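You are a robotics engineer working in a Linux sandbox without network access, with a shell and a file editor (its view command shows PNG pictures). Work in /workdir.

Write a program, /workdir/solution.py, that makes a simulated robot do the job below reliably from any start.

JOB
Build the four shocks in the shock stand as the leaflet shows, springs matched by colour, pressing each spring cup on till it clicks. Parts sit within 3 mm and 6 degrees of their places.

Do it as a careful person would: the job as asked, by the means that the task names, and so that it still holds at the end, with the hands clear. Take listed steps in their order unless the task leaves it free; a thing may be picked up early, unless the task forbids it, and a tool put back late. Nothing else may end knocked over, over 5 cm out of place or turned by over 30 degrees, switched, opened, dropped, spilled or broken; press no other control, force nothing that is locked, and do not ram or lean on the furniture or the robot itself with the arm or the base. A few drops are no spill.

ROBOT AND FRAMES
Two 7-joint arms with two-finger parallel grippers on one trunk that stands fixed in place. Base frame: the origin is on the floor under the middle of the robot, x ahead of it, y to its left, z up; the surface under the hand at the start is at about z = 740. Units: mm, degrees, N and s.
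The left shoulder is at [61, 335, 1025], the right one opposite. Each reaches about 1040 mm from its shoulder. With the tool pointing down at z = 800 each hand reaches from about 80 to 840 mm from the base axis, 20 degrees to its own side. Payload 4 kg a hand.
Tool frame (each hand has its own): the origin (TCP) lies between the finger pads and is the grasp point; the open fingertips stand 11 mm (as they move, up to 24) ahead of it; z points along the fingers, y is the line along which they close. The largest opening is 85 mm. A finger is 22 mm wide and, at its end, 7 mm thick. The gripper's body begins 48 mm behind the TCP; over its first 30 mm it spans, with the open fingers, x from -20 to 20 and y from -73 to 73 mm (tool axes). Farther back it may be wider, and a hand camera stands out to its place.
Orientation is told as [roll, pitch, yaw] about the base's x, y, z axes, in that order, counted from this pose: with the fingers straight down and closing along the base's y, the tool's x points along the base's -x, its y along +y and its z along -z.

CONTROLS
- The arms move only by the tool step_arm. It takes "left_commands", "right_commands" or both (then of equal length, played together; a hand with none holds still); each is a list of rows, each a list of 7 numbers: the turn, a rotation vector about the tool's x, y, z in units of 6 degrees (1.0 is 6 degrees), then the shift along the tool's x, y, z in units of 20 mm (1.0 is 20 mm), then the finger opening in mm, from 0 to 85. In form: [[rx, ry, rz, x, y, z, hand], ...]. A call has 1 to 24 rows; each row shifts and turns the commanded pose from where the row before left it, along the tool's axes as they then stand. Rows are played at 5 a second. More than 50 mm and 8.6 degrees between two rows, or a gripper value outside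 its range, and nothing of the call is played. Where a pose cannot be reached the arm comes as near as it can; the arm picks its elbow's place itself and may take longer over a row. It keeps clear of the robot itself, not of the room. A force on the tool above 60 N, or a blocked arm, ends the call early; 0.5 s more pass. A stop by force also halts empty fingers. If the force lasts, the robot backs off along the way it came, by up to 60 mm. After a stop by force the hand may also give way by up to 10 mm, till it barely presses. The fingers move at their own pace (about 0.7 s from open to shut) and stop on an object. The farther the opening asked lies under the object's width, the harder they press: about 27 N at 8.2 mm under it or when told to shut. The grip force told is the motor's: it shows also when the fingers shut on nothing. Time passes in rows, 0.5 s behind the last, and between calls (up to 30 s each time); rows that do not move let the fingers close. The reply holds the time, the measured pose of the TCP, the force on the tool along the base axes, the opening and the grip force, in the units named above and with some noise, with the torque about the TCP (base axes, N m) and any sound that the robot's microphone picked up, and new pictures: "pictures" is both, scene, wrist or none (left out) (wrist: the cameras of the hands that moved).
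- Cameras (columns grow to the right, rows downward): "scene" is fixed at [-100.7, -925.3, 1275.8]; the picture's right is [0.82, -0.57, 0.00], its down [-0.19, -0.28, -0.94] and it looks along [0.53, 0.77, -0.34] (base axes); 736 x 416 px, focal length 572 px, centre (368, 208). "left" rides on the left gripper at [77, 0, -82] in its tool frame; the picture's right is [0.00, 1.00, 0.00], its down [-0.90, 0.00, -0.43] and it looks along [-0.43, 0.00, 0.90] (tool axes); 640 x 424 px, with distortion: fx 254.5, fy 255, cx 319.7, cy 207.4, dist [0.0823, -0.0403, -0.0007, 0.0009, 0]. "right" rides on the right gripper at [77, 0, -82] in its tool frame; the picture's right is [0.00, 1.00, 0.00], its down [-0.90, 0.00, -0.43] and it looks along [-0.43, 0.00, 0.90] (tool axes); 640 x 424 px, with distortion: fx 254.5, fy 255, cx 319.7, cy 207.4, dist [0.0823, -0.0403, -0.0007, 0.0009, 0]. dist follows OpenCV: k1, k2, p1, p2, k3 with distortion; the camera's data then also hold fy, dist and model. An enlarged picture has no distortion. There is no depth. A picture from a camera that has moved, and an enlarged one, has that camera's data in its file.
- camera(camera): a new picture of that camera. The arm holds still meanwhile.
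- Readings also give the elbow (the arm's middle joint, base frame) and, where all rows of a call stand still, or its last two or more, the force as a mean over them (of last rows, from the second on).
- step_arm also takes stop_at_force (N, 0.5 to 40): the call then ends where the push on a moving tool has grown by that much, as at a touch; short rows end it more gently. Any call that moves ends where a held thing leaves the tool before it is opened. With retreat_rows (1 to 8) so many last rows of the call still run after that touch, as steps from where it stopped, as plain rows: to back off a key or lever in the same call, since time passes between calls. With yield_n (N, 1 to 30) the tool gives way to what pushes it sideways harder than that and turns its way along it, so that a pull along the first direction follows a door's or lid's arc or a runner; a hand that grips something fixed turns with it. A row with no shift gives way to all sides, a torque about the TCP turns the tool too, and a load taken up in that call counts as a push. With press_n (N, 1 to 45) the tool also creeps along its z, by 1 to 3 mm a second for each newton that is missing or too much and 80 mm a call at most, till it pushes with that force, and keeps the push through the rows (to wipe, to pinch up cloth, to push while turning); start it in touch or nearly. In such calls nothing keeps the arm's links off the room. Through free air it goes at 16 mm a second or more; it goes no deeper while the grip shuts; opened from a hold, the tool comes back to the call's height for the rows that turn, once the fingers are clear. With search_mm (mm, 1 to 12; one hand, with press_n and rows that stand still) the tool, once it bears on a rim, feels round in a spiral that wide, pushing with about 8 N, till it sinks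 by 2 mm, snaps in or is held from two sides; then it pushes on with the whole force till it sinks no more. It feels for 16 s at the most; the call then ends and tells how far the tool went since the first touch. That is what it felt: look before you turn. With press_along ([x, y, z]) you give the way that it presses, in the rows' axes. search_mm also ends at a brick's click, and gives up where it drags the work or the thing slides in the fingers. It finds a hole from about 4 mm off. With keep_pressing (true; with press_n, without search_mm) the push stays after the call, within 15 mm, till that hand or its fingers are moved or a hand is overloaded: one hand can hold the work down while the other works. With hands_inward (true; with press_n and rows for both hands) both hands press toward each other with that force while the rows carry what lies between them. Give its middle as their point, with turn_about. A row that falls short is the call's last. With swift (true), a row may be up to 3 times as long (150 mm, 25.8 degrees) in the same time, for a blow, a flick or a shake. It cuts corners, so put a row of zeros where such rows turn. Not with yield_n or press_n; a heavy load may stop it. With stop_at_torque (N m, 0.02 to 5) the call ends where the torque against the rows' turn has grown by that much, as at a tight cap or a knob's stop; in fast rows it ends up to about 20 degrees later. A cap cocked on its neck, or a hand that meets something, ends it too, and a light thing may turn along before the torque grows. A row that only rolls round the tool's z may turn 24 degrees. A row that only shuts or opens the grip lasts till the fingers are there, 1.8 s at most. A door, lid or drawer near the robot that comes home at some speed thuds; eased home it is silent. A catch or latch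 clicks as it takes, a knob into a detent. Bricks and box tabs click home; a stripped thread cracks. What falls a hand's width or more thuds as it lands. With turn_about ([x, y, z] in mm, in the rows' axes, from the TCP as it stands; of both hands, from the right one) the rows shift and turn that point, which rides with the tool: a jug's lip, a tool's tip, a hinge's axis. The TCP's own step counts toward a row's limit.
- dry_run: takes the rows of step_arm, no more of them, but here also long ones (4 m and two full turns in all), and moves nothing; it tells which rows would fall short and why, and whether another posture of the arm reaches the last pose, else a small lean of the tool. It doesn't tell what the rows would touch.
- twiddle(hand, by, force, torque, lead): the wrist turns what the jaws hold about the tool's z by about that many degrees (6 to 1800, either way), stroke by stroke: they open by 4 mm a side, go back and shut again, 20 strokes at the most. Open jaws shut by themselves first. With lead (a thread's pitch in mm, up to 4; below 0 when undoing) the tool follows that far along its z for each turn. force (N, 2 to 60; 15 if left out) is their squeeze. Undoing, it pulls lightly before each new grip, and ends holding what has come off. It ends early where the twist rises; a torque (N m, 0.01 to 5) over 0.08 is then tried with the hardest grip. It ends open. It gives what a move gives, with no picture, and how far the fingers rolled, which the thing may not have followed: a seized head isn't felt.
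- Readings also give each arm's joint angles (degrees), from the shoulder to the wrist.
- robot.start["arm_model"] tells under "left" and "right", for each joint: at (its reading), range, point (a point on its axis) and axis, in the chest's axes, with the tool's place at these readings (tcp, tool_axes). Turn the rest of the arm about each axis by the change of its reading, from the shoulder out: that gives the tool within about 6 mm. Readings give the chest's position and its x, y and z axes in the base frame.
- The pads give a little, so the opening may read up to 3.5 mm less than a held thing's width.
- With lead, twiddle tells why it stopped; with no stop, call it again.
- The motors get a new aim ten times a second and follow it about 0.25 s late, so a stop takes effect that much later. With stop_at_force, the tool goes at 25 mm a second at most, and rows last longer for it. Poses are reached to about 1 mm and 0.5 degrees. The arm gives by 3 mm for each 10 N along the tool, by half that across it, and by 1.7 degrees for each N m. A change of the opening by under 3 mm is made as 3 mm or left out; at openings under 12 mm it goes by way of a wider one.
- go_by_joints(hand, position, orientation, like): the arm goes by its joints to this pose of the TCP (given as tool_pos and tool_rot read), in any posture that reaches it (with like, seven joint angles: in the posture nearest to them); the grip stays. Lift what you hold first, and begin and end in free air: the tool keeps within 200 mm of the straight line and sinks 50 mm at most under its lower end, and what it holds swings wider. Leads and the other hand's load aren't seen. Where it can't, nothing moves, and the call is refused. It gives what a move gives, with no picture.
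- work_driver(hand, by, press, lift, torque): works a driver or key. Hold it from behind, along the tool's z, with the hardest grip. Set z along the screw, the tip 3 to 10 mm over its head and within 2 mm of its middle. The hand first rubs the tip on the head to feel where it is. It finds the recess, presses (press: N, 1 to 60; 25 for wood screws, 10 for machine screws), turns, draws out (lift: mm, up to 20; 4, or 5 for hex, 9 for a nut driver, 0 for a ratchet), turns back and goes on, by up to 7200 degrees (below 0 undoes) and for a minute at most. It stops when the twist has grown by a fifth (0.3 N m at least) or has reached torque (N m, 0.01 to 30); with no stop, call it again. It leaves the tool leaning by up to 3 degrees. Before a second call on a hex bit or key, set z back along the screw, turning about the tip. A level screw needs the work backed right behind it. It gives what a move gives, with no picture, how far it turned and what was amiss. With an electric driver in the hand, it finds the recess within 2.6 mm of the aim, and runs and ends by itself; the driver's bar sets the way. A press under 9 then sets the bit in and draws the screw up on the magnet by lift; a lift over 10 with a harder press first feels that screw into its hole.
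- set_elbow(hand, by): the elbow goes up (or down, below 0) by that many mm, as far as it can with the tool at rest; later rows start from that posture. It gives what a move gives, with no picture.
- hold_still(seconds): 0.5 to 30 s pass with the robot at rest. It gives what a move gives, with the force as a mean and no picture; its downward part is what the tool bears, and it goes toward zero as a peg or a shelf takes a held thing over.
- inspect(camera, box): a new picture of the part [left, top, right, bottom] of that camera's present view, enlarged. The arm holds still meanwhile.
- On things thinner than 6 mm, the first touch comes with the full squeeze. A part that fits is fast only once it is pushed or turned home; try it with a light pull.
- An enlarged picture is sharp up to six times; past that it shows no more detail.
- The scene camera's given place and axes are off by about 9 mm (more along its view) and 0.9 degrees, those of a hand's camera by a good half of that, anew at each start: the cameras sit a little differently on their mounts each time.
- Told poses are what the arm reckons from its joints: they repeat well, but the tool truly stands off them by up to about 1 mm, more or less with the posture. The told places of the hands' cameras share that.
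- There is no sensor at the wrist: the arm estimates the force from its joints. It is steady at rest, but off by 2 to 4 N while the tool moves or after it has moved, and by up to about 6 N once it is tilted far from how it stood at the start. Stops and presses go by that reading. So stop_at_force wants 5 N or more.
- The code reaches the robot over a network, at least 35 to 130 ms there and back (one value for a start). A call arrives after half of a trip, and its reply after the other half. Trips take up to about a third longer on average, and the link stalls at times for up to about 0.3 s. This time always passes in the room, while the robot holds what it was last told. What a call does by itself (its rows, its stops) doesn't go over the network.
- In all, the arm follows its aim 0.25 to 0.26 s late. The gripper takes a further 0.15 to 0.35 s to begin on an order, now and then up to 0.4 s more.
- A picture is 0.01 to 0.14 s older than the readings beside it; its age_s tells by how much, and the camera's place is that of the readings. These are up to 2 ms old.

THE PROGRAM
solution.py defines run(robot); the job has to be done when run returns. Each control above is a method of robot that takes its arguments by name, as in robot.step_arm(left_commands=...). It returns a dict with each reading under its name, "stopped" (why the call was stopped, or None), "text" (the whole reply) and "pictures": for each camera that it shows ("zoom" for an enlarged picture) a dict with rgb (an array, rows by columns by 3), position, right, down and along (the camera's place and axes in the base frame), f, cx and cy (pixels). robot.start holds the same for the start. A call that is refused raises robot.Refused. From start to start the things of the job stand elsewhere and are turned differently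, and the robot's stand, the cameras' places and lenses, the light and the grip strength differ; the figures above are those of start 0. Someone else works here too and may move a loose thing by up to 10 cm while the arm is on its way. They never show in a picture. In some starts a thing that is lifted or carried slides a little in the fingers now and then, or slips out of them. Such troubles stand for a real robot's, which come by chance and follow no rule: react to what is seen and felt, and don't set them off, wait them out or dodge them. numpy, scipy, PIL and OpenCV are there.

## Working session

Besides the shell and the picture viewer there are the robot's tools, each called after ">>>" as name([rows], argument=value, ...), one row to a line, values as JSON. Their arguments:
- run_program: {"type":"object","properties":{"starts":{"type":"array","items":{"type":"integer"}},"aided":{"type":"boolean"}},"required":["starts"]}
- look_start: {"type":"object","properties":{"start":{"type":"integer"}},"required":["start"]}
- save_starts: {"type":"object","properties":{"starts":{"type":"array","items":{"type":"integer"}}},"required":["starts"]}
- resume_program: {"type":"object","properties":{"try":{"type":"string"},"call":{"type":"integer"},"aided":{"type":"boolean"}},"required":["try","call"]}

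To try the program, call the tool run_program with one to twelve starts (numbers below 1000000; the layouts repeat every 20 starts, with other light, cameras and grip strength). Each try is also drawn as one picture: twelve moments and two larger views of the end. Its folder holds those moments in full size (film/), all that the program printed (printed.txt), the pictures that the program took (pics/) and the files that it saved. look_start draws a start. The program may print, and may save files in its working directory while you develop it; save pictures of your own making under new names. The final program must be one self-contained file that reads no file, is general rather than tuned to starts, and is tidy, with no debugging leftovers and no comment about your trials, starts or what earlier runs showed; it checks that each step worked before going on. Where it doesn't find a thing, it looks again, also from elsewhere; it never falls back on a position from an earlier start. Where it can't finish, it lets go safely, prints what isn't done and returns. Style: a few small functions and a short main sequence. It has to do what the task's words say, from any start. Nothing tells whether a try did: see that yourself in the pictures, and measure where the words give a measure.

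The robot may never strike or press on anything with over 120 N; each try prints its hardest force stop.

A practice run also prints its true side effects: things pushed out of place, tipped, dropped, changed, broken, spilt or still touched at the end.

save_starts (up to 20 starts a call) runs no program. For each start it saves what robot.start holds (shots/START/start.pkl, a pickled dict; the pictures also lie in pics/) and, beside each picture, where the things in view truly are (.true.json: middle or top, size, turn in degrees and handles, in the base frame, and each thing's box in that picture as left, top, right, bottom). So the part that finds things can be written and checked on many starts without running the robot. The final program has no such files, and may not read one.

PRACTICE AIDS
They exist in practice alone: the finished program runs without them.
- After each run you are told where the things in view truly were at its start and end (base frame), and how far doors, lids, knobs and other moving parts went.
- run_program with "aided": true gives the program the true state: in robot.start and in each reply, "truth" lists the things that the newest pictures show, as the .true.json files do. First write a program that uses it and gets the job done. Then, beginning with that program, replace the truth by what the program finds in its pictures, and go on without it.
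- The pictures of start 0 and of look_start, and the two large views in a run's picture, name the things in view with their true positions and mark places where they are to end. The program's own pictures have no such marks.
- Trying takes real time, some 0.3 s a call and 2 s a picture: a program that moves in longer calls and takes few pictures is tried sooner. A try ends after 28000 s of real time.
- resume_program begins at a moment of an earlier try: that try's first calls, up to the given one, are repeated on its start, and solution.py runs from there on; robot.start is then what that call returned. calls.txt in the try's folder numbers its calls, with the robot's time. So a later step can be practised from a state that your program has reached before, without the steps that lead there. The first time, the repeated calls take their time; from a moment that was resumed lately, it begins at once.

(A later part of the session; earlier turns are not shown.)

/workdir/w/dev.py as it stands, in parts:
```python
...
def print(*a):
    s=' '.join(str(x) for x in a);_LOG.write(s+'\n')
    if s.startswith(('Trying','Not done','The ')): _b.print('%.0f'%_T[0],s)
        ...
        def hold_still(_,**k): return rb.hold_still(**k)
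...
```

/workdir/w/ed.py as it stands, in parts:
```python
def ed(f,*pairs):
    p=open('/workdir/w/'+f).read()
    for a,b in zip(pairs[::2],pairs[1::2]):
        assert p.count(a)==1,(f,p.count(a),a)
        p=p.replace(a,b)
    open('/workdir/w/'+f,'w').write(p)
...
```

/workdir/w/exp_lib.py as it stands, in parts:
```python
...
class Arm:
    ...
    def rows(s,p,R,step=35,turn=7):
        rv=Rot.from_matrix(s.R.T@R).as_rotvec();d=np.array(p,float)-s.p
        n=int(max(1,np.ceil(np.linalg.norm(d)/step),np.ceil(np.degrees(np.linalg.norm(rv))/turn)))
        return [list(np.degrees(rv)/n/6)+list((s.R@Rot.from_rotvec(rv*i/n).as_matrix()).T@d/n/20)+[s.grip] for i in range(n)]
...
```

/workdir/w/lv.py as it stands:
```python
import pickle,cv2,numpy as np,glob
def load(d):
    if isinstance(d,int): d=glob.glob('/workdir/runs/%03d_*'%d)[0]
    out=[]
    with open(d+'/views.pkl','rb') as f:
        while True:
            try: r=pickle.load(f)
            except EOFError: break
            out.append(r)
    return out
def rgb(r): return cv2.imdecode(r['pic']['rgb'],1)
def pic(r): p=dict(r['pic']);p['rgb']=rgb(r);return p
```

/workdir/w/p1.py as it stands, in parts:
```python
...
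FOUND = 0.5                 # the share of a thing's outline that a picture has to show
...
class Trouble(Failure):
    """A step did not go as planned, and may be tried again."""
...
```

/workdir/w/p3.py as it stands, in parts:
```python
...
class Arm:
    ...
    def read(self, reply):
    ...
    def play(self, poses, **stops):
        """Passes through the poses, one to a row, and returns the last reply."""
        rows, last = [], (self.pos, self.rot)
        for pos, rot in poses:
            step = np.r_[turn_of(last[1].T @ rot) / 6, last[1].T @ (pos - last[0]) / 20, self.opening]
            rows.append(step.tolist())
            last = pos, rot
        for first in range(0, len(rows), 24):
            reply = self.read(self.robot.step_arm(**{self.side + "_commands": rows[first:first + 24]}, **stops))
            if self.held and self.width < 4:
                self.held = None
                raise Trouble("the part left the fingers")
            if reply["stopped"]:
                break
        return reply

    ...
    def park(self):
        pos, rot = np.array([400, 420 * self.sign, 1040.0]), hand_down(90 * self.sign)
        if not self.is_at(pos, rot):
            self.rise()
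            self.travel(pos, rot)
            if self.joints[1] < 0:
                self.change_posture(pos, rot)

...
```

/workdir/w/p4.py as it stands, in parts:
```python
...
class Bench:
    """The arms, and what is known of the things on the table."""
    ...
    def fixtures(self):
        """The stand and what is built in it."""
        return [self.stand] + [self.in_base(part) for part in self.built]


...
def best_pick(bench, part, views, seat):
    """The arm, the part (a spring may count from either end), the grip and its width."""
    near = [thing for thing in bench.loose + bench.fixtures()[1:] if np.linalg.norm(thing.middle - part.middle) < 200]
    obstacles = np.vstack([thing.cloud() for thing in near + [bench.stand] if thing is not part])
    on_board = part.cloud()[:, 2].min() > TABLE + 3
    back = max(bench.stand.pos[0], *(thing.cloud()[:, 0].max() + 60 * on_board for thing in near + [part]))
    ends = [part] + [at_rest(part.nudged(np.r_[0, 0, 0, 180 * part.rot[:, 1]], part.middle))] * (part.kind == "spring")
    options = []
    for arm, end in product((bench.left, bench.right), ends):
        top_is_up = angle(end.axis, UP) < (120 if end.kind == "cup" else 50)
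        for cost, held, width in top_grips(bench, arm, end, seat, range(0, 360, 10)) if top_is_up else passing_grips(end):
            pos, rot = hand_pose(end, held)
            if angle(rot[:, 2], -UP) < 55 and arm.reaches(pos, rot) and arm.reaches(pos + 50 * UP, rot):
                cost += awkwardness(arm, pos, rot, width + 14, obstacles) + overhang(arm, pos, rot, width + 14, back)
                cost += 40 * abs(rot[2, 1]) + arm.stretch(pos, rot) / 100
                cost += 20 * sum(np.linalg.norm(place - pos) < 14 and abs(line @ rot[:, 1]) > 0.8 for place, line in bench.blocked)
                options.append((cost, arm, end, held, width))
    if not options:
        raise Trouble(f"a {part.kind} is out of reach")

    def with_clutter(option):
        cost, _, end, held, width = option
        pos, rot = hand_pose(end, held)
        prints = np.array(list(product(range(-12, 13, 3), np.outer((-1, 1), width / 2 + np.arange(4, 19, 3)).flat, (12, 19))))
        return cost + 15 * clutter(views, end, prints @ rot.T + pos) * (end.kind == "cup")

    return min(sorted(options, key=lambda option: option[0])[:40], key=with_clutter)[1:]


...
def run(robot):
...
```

```bash
cd /workdir && sed -n 331,700p w/p4.py; cat w/dev.py
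```

```text
    """Holds the part upright over its seat, measuring both anew. Returns the hand's place for the seat."""
    for again in range(5):
        goal = bench.in_base(seat)
        pos, rot = hand_pose(goal, arm.held)
        hover = pos + (HOVER - goal.pos[2]) * UP
        if again and np.linalg.norm(hover - arm.pos) < 6 and angle(rot[:, 2], arm.rot[:, 2]) < 4:
            arm.line(hover, rot)
            return pos
        arm.travel(hover, rot)
        renew_stand(bench, arm)
        measure_held(bench, arm)
    raise Trouble(f"the {seat.kind} did not come to rest over its seat")


def put(bench, arm, seat):
    """Lowers the held part into its seat, feeling round where it catches, and lets go."""
    cost, seat = best_placing(bench, arm, arm.held, seat)
    if cost == np.inf:
        raise Trouble("the seat is out of reach")
    pos = line_up(bench, arm, seat)
    if seat.kind == "shock":
        if arm.feel_to(pos + 36 * UP, step=5)[0] > 8:
            raise Trouble("the way to the socket is not free")
        renew_stand(bench, arm)
        pos = hand_pose(bench.in_base(seat), arm.held)[0]
    for aim in [pos] + [pos + 2 * turn(UP * way) @ X for way in (0, 180, 60, 240, 120, 300)]:
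        if np.linalg.norm((aim - arm.pos)[:2]) > 10:
            raise Trouble("the stand has moved")
        arm.line(np.r_[aim[:2], arm.pos[2] + 5 * (aim is not pos)])
        if arm.feel_to(aim - 2 * UP * (seat.kind == "shock"), step=3)[0] < 6:
            return arm.let_go()
    raise Trouble(f"the {seat.kind} caught on the way to its seat")


def press_home(bench, arm, seat):
    """Presses on a cup with the fingertips on both sides of the rod end. Returns whether it clicked."""
    top, rot = bench.in_base(seat).at(seat.length), hand_down(tilt_and_yaw(arm.rot)[1])
    rot = rot if arm.reaches(top + 80 * UP, rot) else arm.rot
    pos = top - fingertip(12) * rot[:, 2] + 20 * rot[2, 0] * rot[:, 0]
    arm.opening = 36.0
    arm.travel(arm.above(pos, rot), rot)
    if arm.feel_to(pos + 8 * UP, rot)[0] > 5:
        raise Trouble("the way to the cup is not free")
    arm.set_fingers(12)
    for force in 20.0, 32.0:
        if not arm.clicked:
            arm.feel_to(pos - (6 + force / 3) * UP, force=force, step=1.5)
            arm.line(pos + 8 * UP)
    arm.set_fingers(36)
    arm.rise()
    return arm.clicked


def is_seated(bench, arm, seat):
    """Whether the hand's camera shows the part in its seat, from where it is or else from other sides."""
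    if np.linalg.norm((bench.in_base(seat).pos - arm.pos)[:2]) > 50:
        return False
    arm.rise()
    for winding in None, 90, 210:
        if winding:
            rot = hand_down(bearing(bench.stand.pos - arm.shoulder) + arm.sign * winding)
            arm.travel(arm.above(bench.in_base(seat).pos, rot), rot)
            renew_stand(bench, arm)
        goal = bench.in_base(seat)
        seen = fit(goal, [arm.look(goal.cloud(), 12)], bench.fixtures(), SEATED, goal.pos, reach=3)
        if seen.score > FOUND and np.linalg.norm(seen.pos - goal.pos) < 3 and angle(seen.axis, UP) < 6:
            return True
    return False


def is_home(bench, arm, seat):
    """Whether the part is in its seat for good, which a cup is only once it has clicked."""
    for _ in range(2):
        if not is_seated(bench, arm, seat):
            return False
        if seat.kind != "cup" or arm.clicked or press_home(bench, arm, seat):
            return True
    return False


def lay_down(bench, arm):
    """Sets what the hand holds on a free patch of the table."""
    things = np.vstack([thing.cloud() for thing in bench.loose + bench.fixtures()])[:, :2]
    spots = product((360, 400, 440), range(-100, 301, 40))
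    x, y = max(((x, arm.sign * y) for x, y in spots), key=lambda spot: np.linalg.norm(things - spot, axis=1).min())
    rot = hand_down(tilt_and_yaw(arm.rot)[1])
    bench.use(arm).travel(arm.above(np.array([x, y, TABLE]), rot, arm.held), rot)
    arm.feel_to(arm.pos + (TABLE - arm.holding().cloud()[:, 2].min()) * UP)
    bench.loose.append(arm.holding())
    arm.let_go()
    arm.rise()


# ---------------------------------------------------------------- the job

def seats():
    """Every part's place in the stand's axes, in the leaflet's order."""
    for kind, (colour, x) in product(("shock", "spring", "cup"), SOCKETS):
        height = {"shock": 12, "spring": 43.5, "cup": 41.2 + LENGTH["spring", colour]}[kind]
        yield Thing(kind, "dark" if kind == "cup" else colour, np.array([x, 0, height]), np.eye(3))


def fetch(bench, seat):
    """Returns an arm that holds a part for this seat by its top."""
    arm = next((arm for arm in (bench.left, bench.right) if arm.held), None)
    if not arm:
        arm, *choice = best_pick(bench, *find(bench, seat.sort), seat)
        pick(bench, arm, *choice)
    return bench.use(arm) if arm.held.axis[2] < -0.55 else hand_over(bench, bench.use(arm), seat)


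def install(bench, seat):
    """Gets one part into its seat, trying again where a step fails."""
    for attempt in range(13):
        arm = bench.busy
        try:
            if attempt and not arm.held:
                missing = replace(seat, pos=arm.pos, score=attempt % 2)
                if is_home(bench, arm, seat):
                    return
                bench.loose.append(missing)
            elif arm.held and attempt % 4 == 0:
                lay_down(bench, arm)
            put(bench, fetch(bench, seat), seat)
        except Trouble as trouble:
            print(f"Trying again: {trouble}.")
    raise Failure(f"a {seat.kind} could not be put in")


def run(robot):
    bench = Bench(robot)
    try:
        for arm, side in (bench.left, 1), (bench.right, 2):
            arm.park()
            calibrate(bench, arm)
            scan(bench, stations(bench.stand.pos[1])[side], 160, None)
        for seat in seats():
            install(bench, seat)
            bench.built.append(seat)
    except Failure as failure:
        print(f"Not done, {len(bench.built)} of 12 parts are in: {failure}.")
    for arm in bench.left, bench.right:
        try:
            if arm.held:
                lay_down(bench, arm)
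            arm.park()
        except Trouble as trouble:
            print(f"The {arm.side} arm is not cleared away: {trouble}.")

# ---- development logging
import pickle as _pk, builtins as _b, time as _t, inspect as _ins
_LOG=open('log.txt','w',buffering=1);_N=[0];_TR=[None];_T=[0]
def print(*a):
    s=' '.join(str(x) for x in a);_LOG.write(s+'\n')
    if s.startswith(('Trying','Not done','The ')): _b.print('%.0f'%_T[0],s)
np.set_printoptions(suppress=True,precision=1,linewidth=200)
_NAMES={('shock','blue'):'short shock',('shock','orange'):'long shock',('spring','blue'):'short coil',('spring','orange'):'long coil',('cup','dark'):'cup',('stand','both'):'stand'}
def _err(t):
    T=[x for x in _TR[0] or [] if _NAMES[t.kind,t.colour] in x['name']]
    if not T: return ''
    b=min(T,key=lambda x:np.linalg.norm(t.middle-x['centre']));return 'err %s tilt %.0f/%s'%(t.middle-b['centre'],angle(t.axis,UP),b['tilt'])
def _d(t): return '%s %s %.2f at %s ax %s'%(t.kind,t.colour,t.score,t.middle,np.round(t.axis*100).astype(int))
_read=Arm.read
def _r(s,reply):
    s.reply=reply;_read(s,reply);_T[0]=reply['time_s']
    if reply.get('stopped') or 'heard' in reply['text']: print('     !',reply['time_s'],s.side,s.pos,'F',s.push,'w',s.width,(reply['stopped'] or '')[:150],reply.get('heard',''))
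    return reply
Arm.read=_r
_look=Arm.look
def _l(s,points,margin=0):
    got=[];rb=s.robot
    class _R:
        def hold_still(_,**k): return rb.hold_still(**k)
        def inspect(_,**k): got.append(rb.inspect(**k));return got[-1]
    s.robot=_R()
    try: v=_look(s,points,margin)
    finally: s.robot=rb
    pic=dict(got[-1]['pictures']['zoom']);pic['rgb']=cv2.imencode('.png',pic['rgb'])[1]
    v.index=_N[0];_N[0]+=1;_TR[0]=got[-1].get('truth');tag=_ins.stack()[1].function
    rec=dict(new=1,tag=tag,side=s.side,pic=pic,pos=s.pos,rot=s.rot,width=s.width,eye=s.eye,white=s.white,mount=s.mount,truth=_TR[0],t=_T[0],points=points,held=None if not s.held else dict(s.held.__dict__),fingers=v.fingers)
    with open('views.pkl','ab') as f:_pk.dump(rec,f)
    return v
Arm.look=_l
_travel=Arm.travel
def _tr(s,pos,rot):
    w=s.winding(pos,rot);_travel(s,pos,rot);print('        travel',_T[0],s.side,pos,'w%d D%d lean%d'%(w,s.stretch(pos,rot),angle(rot[:,2],-UP)),'q',np.round(s.joints).astype(int))
Arm.travel=_tr
_feel=Arm.feel_to
def _fe(s,pos,*a,**k):
    r=_feel(s,pos,*a,**k);print('    feel',_T[0],s.side,'goal',pos,'off',s.pos-pos,'F',s.push);return r
Arm.feel_to=_fe
_fit=fit
def fit(thing,views,others=(),slack=LOOSE,pivot=None,reach=4.0):
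    r=_fit(thing,views,others,slack,pivot,reach);who=_ins.currentframe().f_back.f_code.co_name
    if who in('pick','measure_held','renew_stand','is_seated','line_up','aim_at'):
        print('    fit',who,'v%d'%views[-1].index,_d(r),'moved',r.middle-thing.middle,'%.1f'%angle(r.axis,thing.axis),_err(r))
        with open('fits.pkl','ab') as f:_pk.dump((who,[v.index for v in views],thing.__dict__,[o.__dict__ for o in others],slack,pivot,reach,r.__dict__),f)
    return r
def _wrap(name,after):
    f=globals()[name]
    def g(*a,**k):
        t=_t.process_time();r=f(*a,**k);after(r,_t.process_time()-t,*a);return r
    globals()[name]=g
_wrap('calibrate',lambda r,t,b,a:print('CAL',a.side,a.mount,_err(b.stand),'yaw %.1f'%bearing(b.stand.rot[:,0]),'v%d'%_N[0]))
_wrap('scan',lambda r,t,b,c,rad,w:print('  scan',c,rad,'v%d cpu %.1f'%(r[1][0].index,t),*['\n      '+_d(x)+' '+_err(x) for x in r[0]]))
_wrap('best_pick',lambda r,t,*a:print('  pick',r[0].side,_d(r[1]),'heldax',np.round(r[2].axis*100),'yaw %.0f cpu %.1f'%(tilt_and_yaw(hand_pose(r[1],r[2])[1])[1],t)))
_wrap('best_handover',lambda r,t,*a:print('  handover',_d(r[0]),'heldax',np.round(r[1].axis*100),'cpu %.1f'%t))
_wrap('close_on',lambda r,t,a,*x:print('  closed',_T[0],a.side,a.width,'F',a.push,'grip',a.reply[a.side+'_grasp_force']))
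_wrap('install',lambda r,t,b,s:print('DONE',_T[0],s.kind,s.pos[0]))
```

```bash
cd /workdir && ls runs | tail -30; cat w/lg.py; cat w/plan.py; cat w/tv.py; cat w/sv.py; cat w/ed.py
```

```text
011_start110
011_start112
011_start114
011_start115
012_start112
012_start120
012_start123
012_start125
012_start127
012_start131
012_start133
012_start137
012_start138
012_start139
012_start141
012_start149
013_start120
013_start125
013_start138
013_start141
014_start112
014_start133
014_start139
014_start149
014_start160
014_start163
014_start165
014_start167
014_start171
014_start177
import sys,glob,re
d=glob.glob('/workdir/runs/'+sys.argv[1]+'*')[0];a=float(sys.argv[2]) if len(sys.argv)>2 else 0;b=float(sys.argv[3]) if len(sys.argv)>3 else 1e9
trav=len(sys.argv)>4;t=0;out=[];last=None
for l in open(d+'/log.txt'):
    l=l.rstrip();m=re.match(r'\s*(travel|feel|closed|DONE|!) ([\d.]+)',l)
    if m:t=float(m.group(2))
    if not a<=t<=b or (l.lstrip().startswith('travel') and not trav):continue
    m=re.match(r'\s*fit (\w+) (v\d+) \w+ \w+ ([\d.]+)',l)
    if m and last and last[:2]==m.groups()[:2]:
        if float(m.group(3))>float(last[2]): out[-1]=l+' *';last=m.groups()
        continue
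    last=m.groups() if m else None;out.append(l)
for l in out: print(re.sub(r'\[ +','[',re.sub(r'(?<=\S)  +',' ',l))[:200])
import sys,pickle,time,json,glob
src=''.join(open('/workdir/w/'+f).read() for f in('p1.py','p2.py','p3.py','p4.py'))
exec(compile(src,'sol','exec'))
np.set_printoptions(precision=0,suppress=True,linewidth=200)
NAMES={'short shock':('shock','blue'),'long shock':('shock','orange'),'short coil':('spring','blue'),'long coil':('spring','orange'),'spring cup':('cup','dark')}
clutter=lambda *a:0
def room(arm,pos,rot,op,pts):
    b=arm.boxes(op);o=abs(((pts-pos)@rot)[:,None]-b[:,0])-b[:,1];return (np.linalg.norm(o.clip(0),axis=2)+o.max(2).clip(None,0)).min()
for i in map(int,sys.argv[1:]):
    class R: start=pickle.load(open(f'/workdir/shots/{i}/start.pkl','rb'))
    T={}
    for f in glob.glob(f'/workdir/shots/{i}/pics/*.true.json'):
        j=json.load(open(f))
        for t in (j if isinstance(j,list) else j['things']): T[t['name'],tuple(t['centre'])]=t
    B=Bench(R);lf=None
    for t in T.values():
        c=np.array(t['centre'],float)
        if 'stand' in t['name']: B.stand=Thing('stand','both',c-17*UP,turn(UP*t['yaw']))
        if 'leaflet' in t['name']: lf=np.array([(u,-96+.505*z,z-133) for u in range(-210,211,10) for z in range(0,266,10)])@turn(UP*(t['yaw'])).T+c
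        for n,(k,col) in NAMES.items():
            if n in t['name']:
                rot=turn(UP*(t['yaw']-90 if t['tilt']>45 else 180))@turn(Y*t['tilt']);B.loose.append(Thing(k,col,c-rot[:,2]*LENGTH[k,col]/2,rot,1))
    out=[]
    for seat in seats():
        P=[p for p in B.loose if (p.kind,p.colour)==(seat.kind,seat.colour)]
        if not P: out.append('MISSING');continue
        p=P[0];arm,end,held,w=best_pick(B,p,[],seat);pos,rot=hand_pose(end,held);B.loose.remove(p)
        obs=np.vstack([t.cloud() for t in B.loose+B.fixtures()])
        s='%s%s pick %s t%d w%d c%d lf%d'%(seat.kind[:2],seat.colour[0],arm.side[0],angle(rot[:,2],-UP),arm.winding(pos,rot),room(arm,pos,rot,w+14,obs),room(arm,pos,rot,w+14,lf))
        flag=min(room(arm,pos,rot,w+14,obs),room(arm,pos,rot,w+14,lf))<6 or angle(rot[:,2],-UP)>1
        arm.held=held;arm.width=w
        if held.axis[2]>-.7:
            part,h2,w2=best_handover(B,arm,seat);g=hand_pose(part,held);tk=B.other(arm);t=hand_pose(part,h2)
            lat=np.array(list(product(np.linspace(-1,1,9),repeat=3)));hand=np.vstack([m+h*lat for m,h in arm.boxes(w+14)])@g[1].T+g[0]
            s+=' | give t%d w%d take t%d w%d c%d'%(angle(g[1][:,2],-UP),arm.winding(*g),angle(t[1][:,2],-UP),tk.winding(*t),room(tk,*t,w2+24,hand));arm.held=None;arm=tk;held=h2
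            flag|=seat.kind=='spring' or (i==0)
        c,st=best_placing(B,arm,held,seat);pos,rot=hand_pose(B.in_base(st),held)
        obs=np.vstack([B.stand.cloud()]+[B.in_base(t).cloud() for t in B.built if t.pos[0]!=seat.pos[0]])
        s+=' | put %s t%d w%d c%d lf%d cost%.1f'%(arm.side[0],angle(rot[:,2],-UP),arm.winding(pos,rot),room(arm,pos,rot,TOP_GRIP[seat.kind][0]+14,obs),room(arm,pos,rot,40,lf),c)
        if flag or c>3 or room(arm,pos,rot,40,lf)<15: out.append(s)
        arm.held=None;B.built.append(seat)
    print(i,*out,sep='\n   ')
import sys,pickle,time;sys.path.insert(0,'/workdir/w')
from lv import *;from mont import mont
src=''.join(open('/workdir/w/'+f).read() for f in('p1.py','p2.py','p3.py','p4.py'))
exec(compile(src,'sol','exec'))
np.set_printoptions(precision=1,suppress=True,linewidth=200)
_wh={}
def mk(r,d=None,mount=None):
    a=Arm.__new__(Arm);a.eye=r['eye'];w=r['white']
    if w[0]==1:
        k=(d,r['side'])
        if k not in _wh:_wh[k]=white_of(cv2.imread(f"/workdir/runs/{d}/pics/000_{r['side']}.png")[:,:,::-1])
        w=_wh[k]
    f=r.get('fingers')
    if f is None: f=corners(a.boxes(r['width'])[:4])@r['rot'].T+r['pos']
    p=pic(r);v=View(p,r['pos']+r['rot']@r['eye'][0] if r.get('new') else np.array(p['position'],float),w,r['mount'] if mount is None else mount,f);v.rgb=p['rgb'];v.rec=r
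    c=r['points'].mean(0);v.aim=c,np.abs(r['points']-c)[:,:2].max()
    return v
def draw(v,things,others=(),up=1):
    im=np.ascontiguousarray(v.rgb[:,:,::-1]);im=cv2.resize(im,None,fx=up,fy=up,interpolation=cv2.INTER_CUBIC)
    for f in v.fingers: cv2.polylines(im,[(v.project(f[v.hull(f)])*up).astype(np.int32)],True,(255,255,0),1)
    for t in things:
        oth=[o for o in others if o is not t]
        for shade,sort,pts,px,n,seen in outlines(t,v,oth):
            off,st=nearest_edges(v,shade,sort,px,n,v.scale(t.middle),1.5);ok=(st>.25)&(abs(off)<max(.7*v.scale(t.middle),1))
            for p,s,o in zip(px,seen,ok):
                if s: cv2.circle(im,tuple((((p+.5)*up-.5)*16).astype(int)),14,(0,255,0) if o else(255,0,255),-1,cv2.LINE_AA,4)
        cv2.putText(im,'%.2f'%t.score,tuple((v.project(t.middle)*up).astype(int)),0,.5,(255,255,255),1)
    return im
RUNS=['007_start24','008_start46','008_start34','008_start55','008_start16','008_start70']
def tr(r,name): return [t for t in r['truth'] if name in t['name']]
# show logged fits: sv.py run view... (refit with the present code)
from tv import *
def fits(d):
    out=[]
    with open(d+'/fits.pkl','rb') as f:
        while True:
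            try: out.append(pickle.load(f))
            except EOFError: return out
if __name__=='__main__':
    d=glob.glob('/workdir/runs/'+sys.argv[1]+'*')[0];L=load(d);F=fits(d);ims=[]
    for i in map(int,sys.argv[2:]):
        v=mk(L[i]);c=[f for f in F if f[1][-1]==i]
        if not c: ims.append(draw(v,[]));continue
        who,vs,t,oth,slack,pivot,reach,r=max(c,key=lambda f:f[-1]['score']);oth=[Thing(**o) for o in oth]
        f=fit(Thing(**t),[mk(L[k]) for k in vs],oth,slack,pivot,reach);print(i,who,round(r['score'],2),round(f.score,2),f.middle-Thing(**r).middle,Match(f,v,oth,1.5).seen)
        ims.append(draw(v,[f],oth))
    mont(ims,'/workdir/w/a.png',3 if len(ims)>4 else 2,640)
def ed(f,*pairs):
    p=open('/workdir/w/'+f).read()
    for a,b in zip(pairs[::2],pairs[1::2]):
        assert p.count(a)==1,(f,p.count(a),a)
        p=p.replace(a,b)
    open('/workdir/w/'+f,'w').write(p)
def between(f,a,b,new):
    p=open('/workdir/w/'+f).read();i=p.index(a);j=p.index(b,i) if b else len(p)
    open('/workdir/w/'+f,'w').write(p[:i]+new+p[j:])
```

```bash
cd /workdir && python3 w/lg.py 014_start160 0 260 | cut -c1-220 | head -120
```

```text
CAL left [-5.4 0.7 6.8 0.4 -0.2 0. ] err [-0.5 0.6 -0. ] tilt 0/0 yaw -146.1 v6
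  scan [480. 254.6 755. ] 160 v6 cpu 26.0
      shock orange 0.74 at [559.2 282.7 763.1] ax [100 7 0] err [1.2 -0.3 -0.9] tilt 90/90
      shock orange 0.69 at [556.4 328.6 762.6] ax [100 8 0] err [1.4 -0.4 -1.4] tilt 90/90
      shock blue 0.65 at [552.7 236.1 764.4] ax [100 6 0] err [0.7 -0.9 0.4] tilt 90/90
      shock blue 0.63 at [544.1 373.5 763.9] ax [100 8 0] err [1.1 -0.5 -0.1] tilt 90/90
CAL right [-3.7 1.2 -2.6 0.5 -0.2 -0. ] err [0.8 0. -0. ] tilt 0/0 yaw -146.1 v14
  scan [480. -265.9 755. ] 160 v14 cpu 19.1
      cup dark 0.99 at [459.2 -228.9 751.6] ax [0 0 100] err [0.2 0.1 -0.4] tilt 0/0
      cup dark 0.98 at [485.1 -189.2 752.1] ax [0 0 100] err [1.1 -0.2 0.1] tilt 0/0
      cup dark 0.98 at [483.9 -143.1 751.9] ax [0 0 100] err [0.9 -0.1 -0.1] tilt 0/0
      cup dark 0.96 at [487.8 -281.3 750.8] ax [0 0 100] err [0.8 -0.3 -1.2] tilt 0/0
      spring blue 0.94 at [546.5 -233.5 772.9] ax [0 0 100] err [0.5 0.5 -0.1] tilt 0/0
      spring blue 0.92 at [568.2 -175.1 772.8] ax [0 0 100] err [1.2 -0.1 -0.2] tilt 0/0
      spring orange 0.88 at [547.5 -279.6 781.6] ax [0 0 100] err [0.5 0.4 -0.4] tilt 0/0
      spring orange 0.48 at [554.1 -96.1 754.8] ax [5 -98 18] err [1.1 24.9 -27.2] tilt 80/0
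  scan [552.7 236.1 755. ] 85 v16 cpu 21.0
      shock blue 0.66 at [552.9 236.5 762.6] ax [100 6 0] err [0.9 -0.5 -1.4] tilt 90/90
      shock orange 0.75 at [559. 283. 762.9] ax [100 7 0] err [1. -0. -1.1] tilt 90/90
      cup dark 0.54 at [602. 335.5 750.1] ax [-23 -23 94] err [119. 478.5 -1.9] tilt 19/0
      spring orange 0.51 at [516.2 355. 758.2] ax [7 100 6] err [-36.8 476. -23.8] tilt 87/0
      spring orange 0.43 at [589.4 223.2 760.5] ax [-99 -7 15] err [36.4 344.2 -21.5] tilt 81/0
  pick left shock blue 0.66 at [552.9 236.5 762.6] ax [100 6 0] heldax [91. 0. 41.] yaw -176 cpu 0.1
    feel 169.0 left goal [534. 235.3 829.9] off [-0.7 -0.1 0.1] F 1.0
    fit pick v18 shock blue 0.87 at [552.6 236.5 761.8] ax [100 7 3] moved [-0.2 -0. -0.9] 1.9 err [0.6 -0.5 -2.2] tilt 88/90
    feel 171.9 left goal [533.8 235.3 814. ] off [-0.4 0.2 0.7] F -0.2
    feel 174.3 left goal [533.8 235.3 779. ] off [-0.7 -0.5 -0.2] F 1.5
Trying again: the fingers did not close on the shock.
  scan [533.5 235.8 755. ] 85 v19 cpu 19.4
      shock blue 0.70 at [552.6 236.7 762.2] ax [100 6 0] err [0.6 -0.3 -1.8] tilt 90/90
      shock orange 0.81 at [558.6 283. 762.7] ax [100 7 0] err [0.6 -0. -1.3] tilt 90/90
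      cup dark 0.55 at [602.7 335. 750.3] ax [100 5 0] err [119.7 478. -1.7] tilt 90/0
      spring orange 0.43 at [585.5 222.9 758.6] ax [-99 -6 -10] err [32.5 343.9 -23.4] tilt 96/0
  pick left shock blue 0.70 at [552.6 236.7 762.2] ax [100 6 0] heldax [100. 0. 0.] yaw -176 cpu 0.1
    feel 214.3 left goal [510.7 234. 827. ] off [-0.8 -0.2 -0.5] F 3.4
    fit pick v21 shock blue 0.90 at [551.9 236.3 761.8] ax [100 6 1] moved [-0.7 -0.4 -0.4] 0.5 err [-0.1 -0.7 -2.2] tilt 90/90
    feel 217.0 left goal [510. 233.7 811.5] off [0.4 -0.4 -0.5] F 2.4
     ! 219.5 left [509.7 234.4 780.9] F 4.3 w 36.8 stopped in row 9 (left hand): the force on the tool changed by as much as was asked; the commanded pose now lies on the row's line, as far along as t
    feel 219.5 left goal [510. 233.7 776.5] off [-0.3 0.7 4.4] F 4.3
Trying again: the fingers met something beside the shock.
  scan [509.7 234.4 755. ] 85 v22 cpu 21.8
      shock blue 0.65 at [552.6 236. 763. ] ax [100 7 0] err [0.6 -0. -1. ] tilt 90/90
      shock orange 0.73 at [558.3 282.2 763.6] ax [100 7 0] err [0.3 -0.8 -0.4] tilt 90/90
      cup dark 0.47 at [601.5 335.2 750.1] ax [0 0 100] err [118.5 478.2 -1.9] tilt 0/0
      spring orange 0.43 at [585.1 222.9 757.9] ax [-100 -6 8] err [32.1 343.9 -24.1] tilt 86/0
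  pick left shock blue 0.65 at [552.6 236. 763. ] ax [100 7 0] heldax [96. 0. -28.] yaw -176 cpu 0.2
    feel 258.9 left goal [550.3 235.8 829.9] off [0.4 -0.3 0.4] F 3.4
    fit pick v24 shock blue 0.85 at [551.8 235.9 762.7] ax [100 7 1] moved [-0.7 -0.1 -0.3] 0.4 err [-0.2 -0.1 -1.3] tilt 90/90
```

```bash
cd /workdir && cat w/exp.py; grep -h "Trying\|Not done" runs/01[14]*/printed.txt | head -40
```

```text
# ---- practice only: cups are set down upside down and on their sides, and looked at
def run(robot):
    b=Bench(robot);S=list(seats());seat=S[8]
    for arm,side in (b.left,1),(b.right,2):
        arm.park();calibrate(b,arm);scan(b,stations(b.stand.pos[1])[side],160,None)
    cups=[p for p in b.loose if p.kind=='cup'];spots=[]
    for k,cup in enumerate(cups[:4]):
        try:
            found,views=scan(b,np.r_[cup.middle[:2],755],85,None);cup=min(found,key=lambda p:np.linalg.norm(p.middle-cup.middle))
            if cup.kind!='cup' or angle(cup.axis,UP)>12: continue
            if k!=1:
                arm,*choice=best_pick(b,cup,views,seat);pick(b,arm,*choice)
                measure_held(b,arm)
                giver=arm;taker=b.other(arm);true=giver.held
                giver.held=true.nudged(np.r_[0,0,0,180*true.rot[:,1]],true.at(5.75))
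                part,held,width=best_handover(b,giver,seat);giver.travel(*hand_pose(part,giver.held));part=giver.holding()
                pos,rot=hand_pose(part,held);taker.opening=width+24;taker.travel(pos+70*part.axis,rot);taker.line(pos+30*part.axis,rot);taker.feel_to(pos);taker.line(pos,rot);close_on(taker,part,width)
                giver.let_go();giver.line(giver.pos-70*unit(giver.rot[:,2]+part.axis),step=15);b.use(taker)
                lay_down(b,taker);spots.append(b.loose[-1].middle)
            else:
                arm=b.right;cup=replace(cup,rot=turn(UP*180));held,w=grip(cup,HAND_DOWN@turn(UP*0),0,*TOP_GRIP['cup'])
                for yaw in (-90,-135,-45):
                    opts=[grip(replace(cup,rot=turn(UP*yaw)),HAND_DOWN,l,25.7,(0,0,6)) for l in (40,-40)]
                    held,w=min(opts,key=lambda o:hand_pose(replace(cup,rot=turn(UP*yaw)),o[0])[1][2,0]*-1)
                    c=replace(cup,rot=turn(UP*yaw))
                    if arm.reaches(*hand_pose(c,held)): break
                pick(b,arm,c,held,w);measure_held(b,arm)
                best=None
                for yaw in range(-180,0,15):
                    for l in (50,-50):
                        rot=hand_down(yaw)@turn(Y*l);spot=np.array([350,-60,800.])
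                        if abs((rot@arm.held.axis)[2])<.25 and arm.reaches(spot,rot) and arm.reaches(spot+150*UP,rot):
                            c=abs(arm.winding(spot,rot)-150)
                            if not best or c<best[0]: best=c,rot
                if not best: lay_down(b,arm);continue
                rot=best[1];arm.travel(arm.above(spot,rot,arm.held),rot);arm.feel_to(arm.pos+(TABLE-arm.holding().cloud()[:,2].min())*UP);b.loose.append(arm.holding());spots.append(arm.holding().middle);arm.let_go();arm.rise()
        except Trouble as t:
            print('Trying',t)
            for a in b.left,b.right:
                if a.held: lay_down(b,a)
    for p in spots:
        arm=b.use(b.left if p[1]>b.stand.pos[1] else b.right);survey(arm,np.r_[p[:2]+[30,-50],755],160)
        T=[t for t in _TR[0] if 'cup' in t['name']]
        if not T: continue
        t=min(T,key=lambda t:np.linalg.norm(p-t['centre']));p=np.array(t['centre'],float);_b.print(t['centre'],t['tilt'])
        survey(arm,np.r_[p[:2]+[8,-10],755],85)
        for w in 110,200:
            rot=hand_down(bearing(p-arm.shoulder)+arm.sign*w);arm.opening=40.;arm.travel(arm.above(p,rot),rot);arm.line(p+68*UP);arm.look(p[None],23);arm.rise()
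    for arm in b.left,b.right: arm.park()
305 Trying again: the shock caught on the way to its seat.
129 Trying again: the fingers did not close on the shock.
155 Trying again: the fingers did not close on the shock.
359 Trying again: the shock caught on the way to its seat.
604 Trying again: the part left the fingers.
746 Trying again: the part left the fingers.
592 Trying again: the cup is no longer where it was.
324 Trying again: the shock caught on the way to its seat.
338 Trying again: the shock caught on the way to its seat.
352 Trying again: the shock caught on the way to its seat.
355 Trying again: the part left the fingers.
633 Not done, 3 of 12 parts are in: no orange shock was found.
238 Trying again: the shock caught on the way to its seat.
620 Trying again: the cup caught on the way to its seat.
631 Trying again: the fingers did not close on the cup.
178 Trying again: the fingers did not close on the shock.
220 Trying again: the fingers met something beside the shock.
```

```bash
cd /workdir/w && python3 - <<'E'
from ed import *
ed('p4.py','''    near = [thing for thing in bench.loose + bench.fixtures()[1:] if np.linalg.norm(thing.middle - part.middle) < 200]
''','''    certain = [thing for thing in bench.loose if thing.score > FOUND + 0.1] + bench.fixtures()[1:]
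    near = [thing for thing in certain if np.linalg.norm(thing.middle - part.middle) < 200]
''')
ed('p3.py','''            reply = self.read(self.robot.step_arm(**{self.side + "_commands": rows[first:first + 24]}, **stops))
''','''            try:
                reply = self.read(self.robot.step_arm(**{self.side + "_commands": rows[first:first + 24]}, **stops))
            except self.robot.Refused as refusal:
                raise Trouble(f"a move was refused: {refusal}") from refusal
''')
s=open('exp.py').read()
i=s.index("    for p in spots:")
s=s[:i].replace("def run(robot):","_job=run\ndef run(robot):")+'''    for arm in b.left,b.right: arm.park()
    _i=Bench.__init__
    def init(s,robot):
        _i(s,robot);r=robot.hold_still(seconds=.5);s.left.read(r);s.right.read(r)
    Bench.__init__=init;print('The job begins');_job(robot)
'''
open('exp2.py','w').write(s)
E
cd /workdir; cat w/p1.py w/p2.py w/p3.py w/p4.py w/dev.py w/exp2.py > solution.py; python3 -c "import ast;ast.parse(open('solution.py').read())"
```

```text
(no output)
```

>>> run_program(starts=[120,125,138,141], aided=true)

```text
start 120: the program ran to its end; ended at 1589 s after 746 calls; force stops 0; side effects: none; picture: runs/015_start120/film.png
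truly, at the start (base frame, mm): shock stand middle [528.0, -6.0, 757.0], turned -146.0 degrees; short shock absorber middle [543.0, 375.0, 764.0], turned 94.0 degrees; long shock absorber middle [555.0, 329.0, 764.0], turned 94.0 degrees; long shock absorber middle [558.0, 283.0, 764.0], turned 94.0 degrees; short shock absorber middle [552.0, 237.0, 764.0], turned 94.0 degrees; long coil spring middle [553.0, -121.0, 782.0], turned -78.0 degrees; short coil spring middle [567.0, -175.0, 773.0], turned -106.0 degrees; short coil spring middle [546.0, -233.0, 773.0], turned -88.0 degrees; long coil spring middle [547.0, -279.0, 782.0], turned -88.0 degrees; spring cup middle [483.0, -143.0, 752.0], turned -88.0 degrees; spring cup middle [485.0, -189.0, 752.0], turned -88.0 degrees; spring cup middle [459.0, -229.0, 752.0], turned -176.0 degrees; spring cup middle [487.0, -281.0, 752.0], turned -88.0 degrees; peg board middle [515.0, -211.0, 751.0], turned -88.0 degrees; notched board middle [558.0, 306.0, 752.0], turned -86.0 degrees; leaflet middle [769.0, 60.0, 873.0], turned -89.0 degrees
truly, at the end (base frame, mm): shock stand middle [528.0, -6.0, 757.0], turned -146.0 degrees; short shock absorber middle [547.0, 7.0, 806.0], turned 34.0 degrees; long shock absorber middle [510.0, -18.0, 815.0], turned 40.0 degrees; long shock absorber middle [474.0, -42.0, 815.0], turned 38.0 degrees; short shock absorber middle [583.0, 32.0, 806.0], turned 34.0 degrees; long coil spring middle [511.0, -18.0, 820.0], turned -71.0 degrees; short coil spring middle [584.0, 32.0, 811.0], turned -102.0 degrees; short coil spring middle [548.0, 7.0, 811.0], turned -109.0 degrees; long coil spring middle [474.0, -42.0, 820.0], turned -69.0 degrees; spring cup middle [547.0,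 7.0, 842.0], turned -1.0 degrees; spring cup middle [510.0, -18.0, 860.0], turned -47.0 degrees; spring cup middle [583.0, 32.0, 842.0], turned -76.0 degrees; spring cup middle [474.0, -42.0, 860.0], turned 36.0 degrees; notched board middle [558.0, 306.0, 752.0], turned -86.0 degrees; peg board middle [515.0, -211.0, 751.0], turned -88.0 degrees; sensor plug middle [634.0, 535.0, 746.0], turned 90.0 degrees
238 Trying the fingers met something beside the cup
398 The job begins
1381 Trying again: the cup is no longer where it was.

start 125: the program ran to its end; ended at 1846 s after 784 calls; force stops 0; side effects: none; picture: runs/015_start125/film.png
truly, at the start (base frame, mm): shock stand middle [552.0, -85.0, 757.0], turned 22.0 degrees; short shock absorber middle [525.0, 318.0, 764.0], turned 97.0 degrees; long shock absorber middle [540.0, 273.0, 764.0], turned 97.0 degrees; long shock absorber middle [546.0, 228.0, 764.0], turned 97.0 degrees; short shock absorber middle [543.0, 181.0, 764.0], turned 97.0 degrees; long coil spring middle [550.0, -201.0, 782.0], turned -90.0 degrees; short coil spring middle [550.0, -247.0, 773.0], turned -90.0 degrees; short coil spring middle [550.0, -293.0, 773.0], turned -90.0 degrees; long coil spring middle [550.0, -339.0, 782.0], turned -90.0 degrees; spring cup middle [506.0, -184.0, 752.0], turned -99.0 degrees; spring cup middle [490.0, -247.0, 752.0], turned -90.0 degrees; spring cup middle [490.0, -293.0, 752.0], turned -90.0 degrees; spring cup middle [490.0, -339.0, 752.0], turned -90.0 degrees; peg board middle [520.0, -270.0, 751.0], turned -90.0 degrees; notched board middle [544.0, 251.0, 752.0], turned -83.0 degrees; leaflet middle [783.0, -10.0, 873.0], turned -94.0 degrees
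truly, at the end (base frame, mm): shock stand middle [552.0, -85.0, 757.0], turned 22.0 degrees; short shock absorber middle [532.0, -93.0, 806.0], turned 21.0 degrees; long shock absorber middle [572.0, -76.0, 815.0], turned 20.0 degrees; long shock absorber middle [613.0, -61.0, 815.0], turned 19.0 degrees; short shock absorber middle [491.0, -109.0, 806.0], turned 21.0 degrees; long coil spring middle [614.0, -61.0, 820.0], turned -82.0 degrees; short coil spring middle [491.0, -109.0, 811.0], turned -84.0 degrees; short coil spring middle [532.0, -93.0, 811.0], turned -107.0 degrees; long coil spring middle [571.0, -76.0, 820.0], turned -70.0 degrees; spring cup middle [491.0, -109.0, 842.0], turned 53.0 degrees; spring cup middle [613.0, -61.0, 860.0], turned -178.0 degrees; spring cup middle [532.0, -93.0, 842.0], turned -33.0 degrees; spring cup middle [572.0, -76.0, 860.0], turned 0.0 degrees; peg board middle [520.0, -270.0, 751.0], turned -90.0 degrees; notched board middle [544.0, 250.0, 752.0], turned -83.0 degrees; sensor plug middle [634.0, 485.0, 746.0], turned 90.0 degrees
224 Trying the fingers met something beside the cup
299 The job begins
1435 The right arm keeps its posture: it found no way there; nothing moved
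1435 Trying again: the right arm fell short.
1483 Trying again: the hand met something over the cup.
1535 Trying again: the cup is no longer where it was.
1620 Trying again: the cup is no longer where it was.
1667 Trying again: the cup is no longer where it was.

start 138: the program ran to its end; ended at 1723 s after 844 calls; force stops 0; side effects: none; picture: runs/015_start138/film.png
truly, at the start (base frame, mm): shock stand middle [525.0, 16.0, 757.0], turned 149.0 degrees; short shock absorber middle [522.0, 311.0, 764.0], turned 86.0 degrees; long shock absorber middle [527.0, 264.0, 764.0], turned 86.0 degrees; long shock absorber middle [524.0, 219.0, 764.0], turned 86.0 degrees; short shock absorber middle [512.0, 173.0, 764.0], turned 86.0 degrees; long coil spring middle [556.0, -180.0, 782.0], turned 62.0 degrees; short coil spring middle [550.0, -247.0, 773.0], turned -90.0 degrees; short coil spring middle [572.0, -300.0, 773.0], turned 139.0 degrees; long coil spring middle [543.0, -425.0, 752.0], turned 180.0 degrees; spring cup middle [490.0, -201.0, 752.0], turned -90.0 degrees; spring cup middle [490.0, -247.0, 752.0], turned -90.0 degrees; spring cup middle [490.0, -293.0, 752.0], turned -90.0 degrees; spring cup middle [490.0, -339.0, 752.0], turned -90.0 degrees; peg board middle [520.0, -270.0, 751.0], turned -90.0 degrees; notched board middle [527.0, 241.0, 752.0], turned -94.0 degrees; leaflet middle [773.0, 4.0, 873.0], turned -98.0 degrees
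truly, at the end (base frame, mm): shock stand middle [525.0, 16.0, 757.0], turned 149.0 degrees; short shock absorber middle [545.0, 5.0, 806.0], turned -33.0 degrees; long shock absorber middle [469.0, 51.0, 815.0], turned -34.0 degrees; long shock absorber middle [507.0, 27.0, 815.0], turned -35.0 degrees; short shock absorber middle [582.0, -18.0, 806.0], turned -32.0 degrees; long coil spring middle [469.0, 51.0, 820.0], turned 135.0 degrees; short coil spring middle [583.0, -17.0, 811.0], turned -26.0 degrees; short coil spring middle [545.0, 5.0, 811.0], turned -140.0 degrees; long coil spring middle [507.0, 27.0, 820.0], turned 141.0 degrees; spring cup middle [545.0, 5.0, 842.0], turned 7.0 degrees; spring cup middle [507.0, 27.0, 860.0], turned -60.0 degrees; spring cup middle [582.0, -18.0, 842.0], turned 54.0 degrees; spring cup middle [469.0, 51.0, 860.0], turned -53.0 degrees; peg board middle [521.0, -269.0, 751.0], turned -90.0 degrees; notched board middle [527.0, 242.0, 752.0], turned -94.0 degrees; sensor plug middle [634.0, 485.0, 746.0], turned 90.0 degrees
405 The job begins
1212 Trying again: the fingers did not close on the cup.
1333 Trying again: the fingers did not close on the cup.
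1534 Trying again: the fingers did not close on the cup.
1559 Trying again: the fingers did not close on the cup.
1583 Trying again: the fingers did not close on the cup.
1611 Trying again: the fingers did not close on the cup.

start 141: the program ran to its end; ended at 1432 s after 740 calls; force stops 0; side effects: none; picture: runs/015_start141/film.png
truly, at the start (base frame, mm): shock stand middle [501.0, 20.0, 757.0], turned 45.0 degrees; short shock absorber middle [532.0, 362.0, 764.0], turned 102.0 degrees; long shock absorber middle [551.0, 319.0, 764.0], turned 102.0 degrees; long shock absorber middle [560.0, 274.0, 764.0], turned 102.0 degrees; short shock absorber middle [561.0, 227.0, 764.0], turned 102.0 degrees; long coil spring middle [550.0, -151.0, 782.0], turned -90.0 degrees; short coil spring middle [550.0, -197.0, 773.0], turned -90.0 degrees; short coil spring middle [550.0, -243.0, 773.0], turned -90.0 degrees; long coil spring middle [570.0, -359.0, 752.0], turned -1.0 degrees; spring cup middle [468.0, -128.0, 752.0], turned -139.0 degrees; spring cup middle [490.0, -197.0, 752.0], turned -90.0 degrees; spring cup middle [490.0, -243.0, 752.0], turned -90.0 degrees; spring cup middle [490.0, -289.0, 752.0], turned -90.0 degrees; peg board middle [520.0, -220.0, 751.0], turned -90.0 degrees; notched board middle [556.0, 297.0, 752.0], turned -78.0 degrees; leaflet middle [779.0, 54.0, 873.0], turned -89.0 degrees
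truly, at the end (base frame, mm): shock stand middle [501.0, 20.0, 757.0], turned 45.0 degrees; short shock absorber middle [485.0, 5.0, 806.0], turned 44.0 degrees; long shock absorber middle [548.0, 67.0, 815.0], turned 46.0 degrees; long shock absorber middle [517.0, 35.0, 815.0], turned 45.0 degrees; short shock absorber middle [455.0, -26.0, 806.0], turned 45.0 degrees; long coil spring middle [549.0, 68.0, 820.0], turned -71.0 degrees; short coil spring middle [455.0, -26.0, 811.0], turned -100.0 degrees; short coil spring middle [485.0, 6.0, 811.0], turned -64.0 degrees; long coil spring middle [518.0, 35.0, 820.0], turned -61.0 degrees; spring cup middle [548.0, 67.0, 860.0], turned -44.0 degrees; spring cup middle [455.0, -26.0, 842.0], turned -36.0 degrees; spring cup middle [517.0, 35.0, 860.0], turned 17.0 degrees; spring cup middle [485.0, 5.0, 842.0], turned -165.0 degrees; notched board middle [556.0, 296.0, 752.0], turned -78.0 degrees; peg board middle [520.0, -220.0, 751.0], turned -90.0 degrees; sensor plug middle [635.0, 535.0, 746.0], turned 90.0 degrees
235 Trying the fingers met something beside the cup
378 The job begins
```

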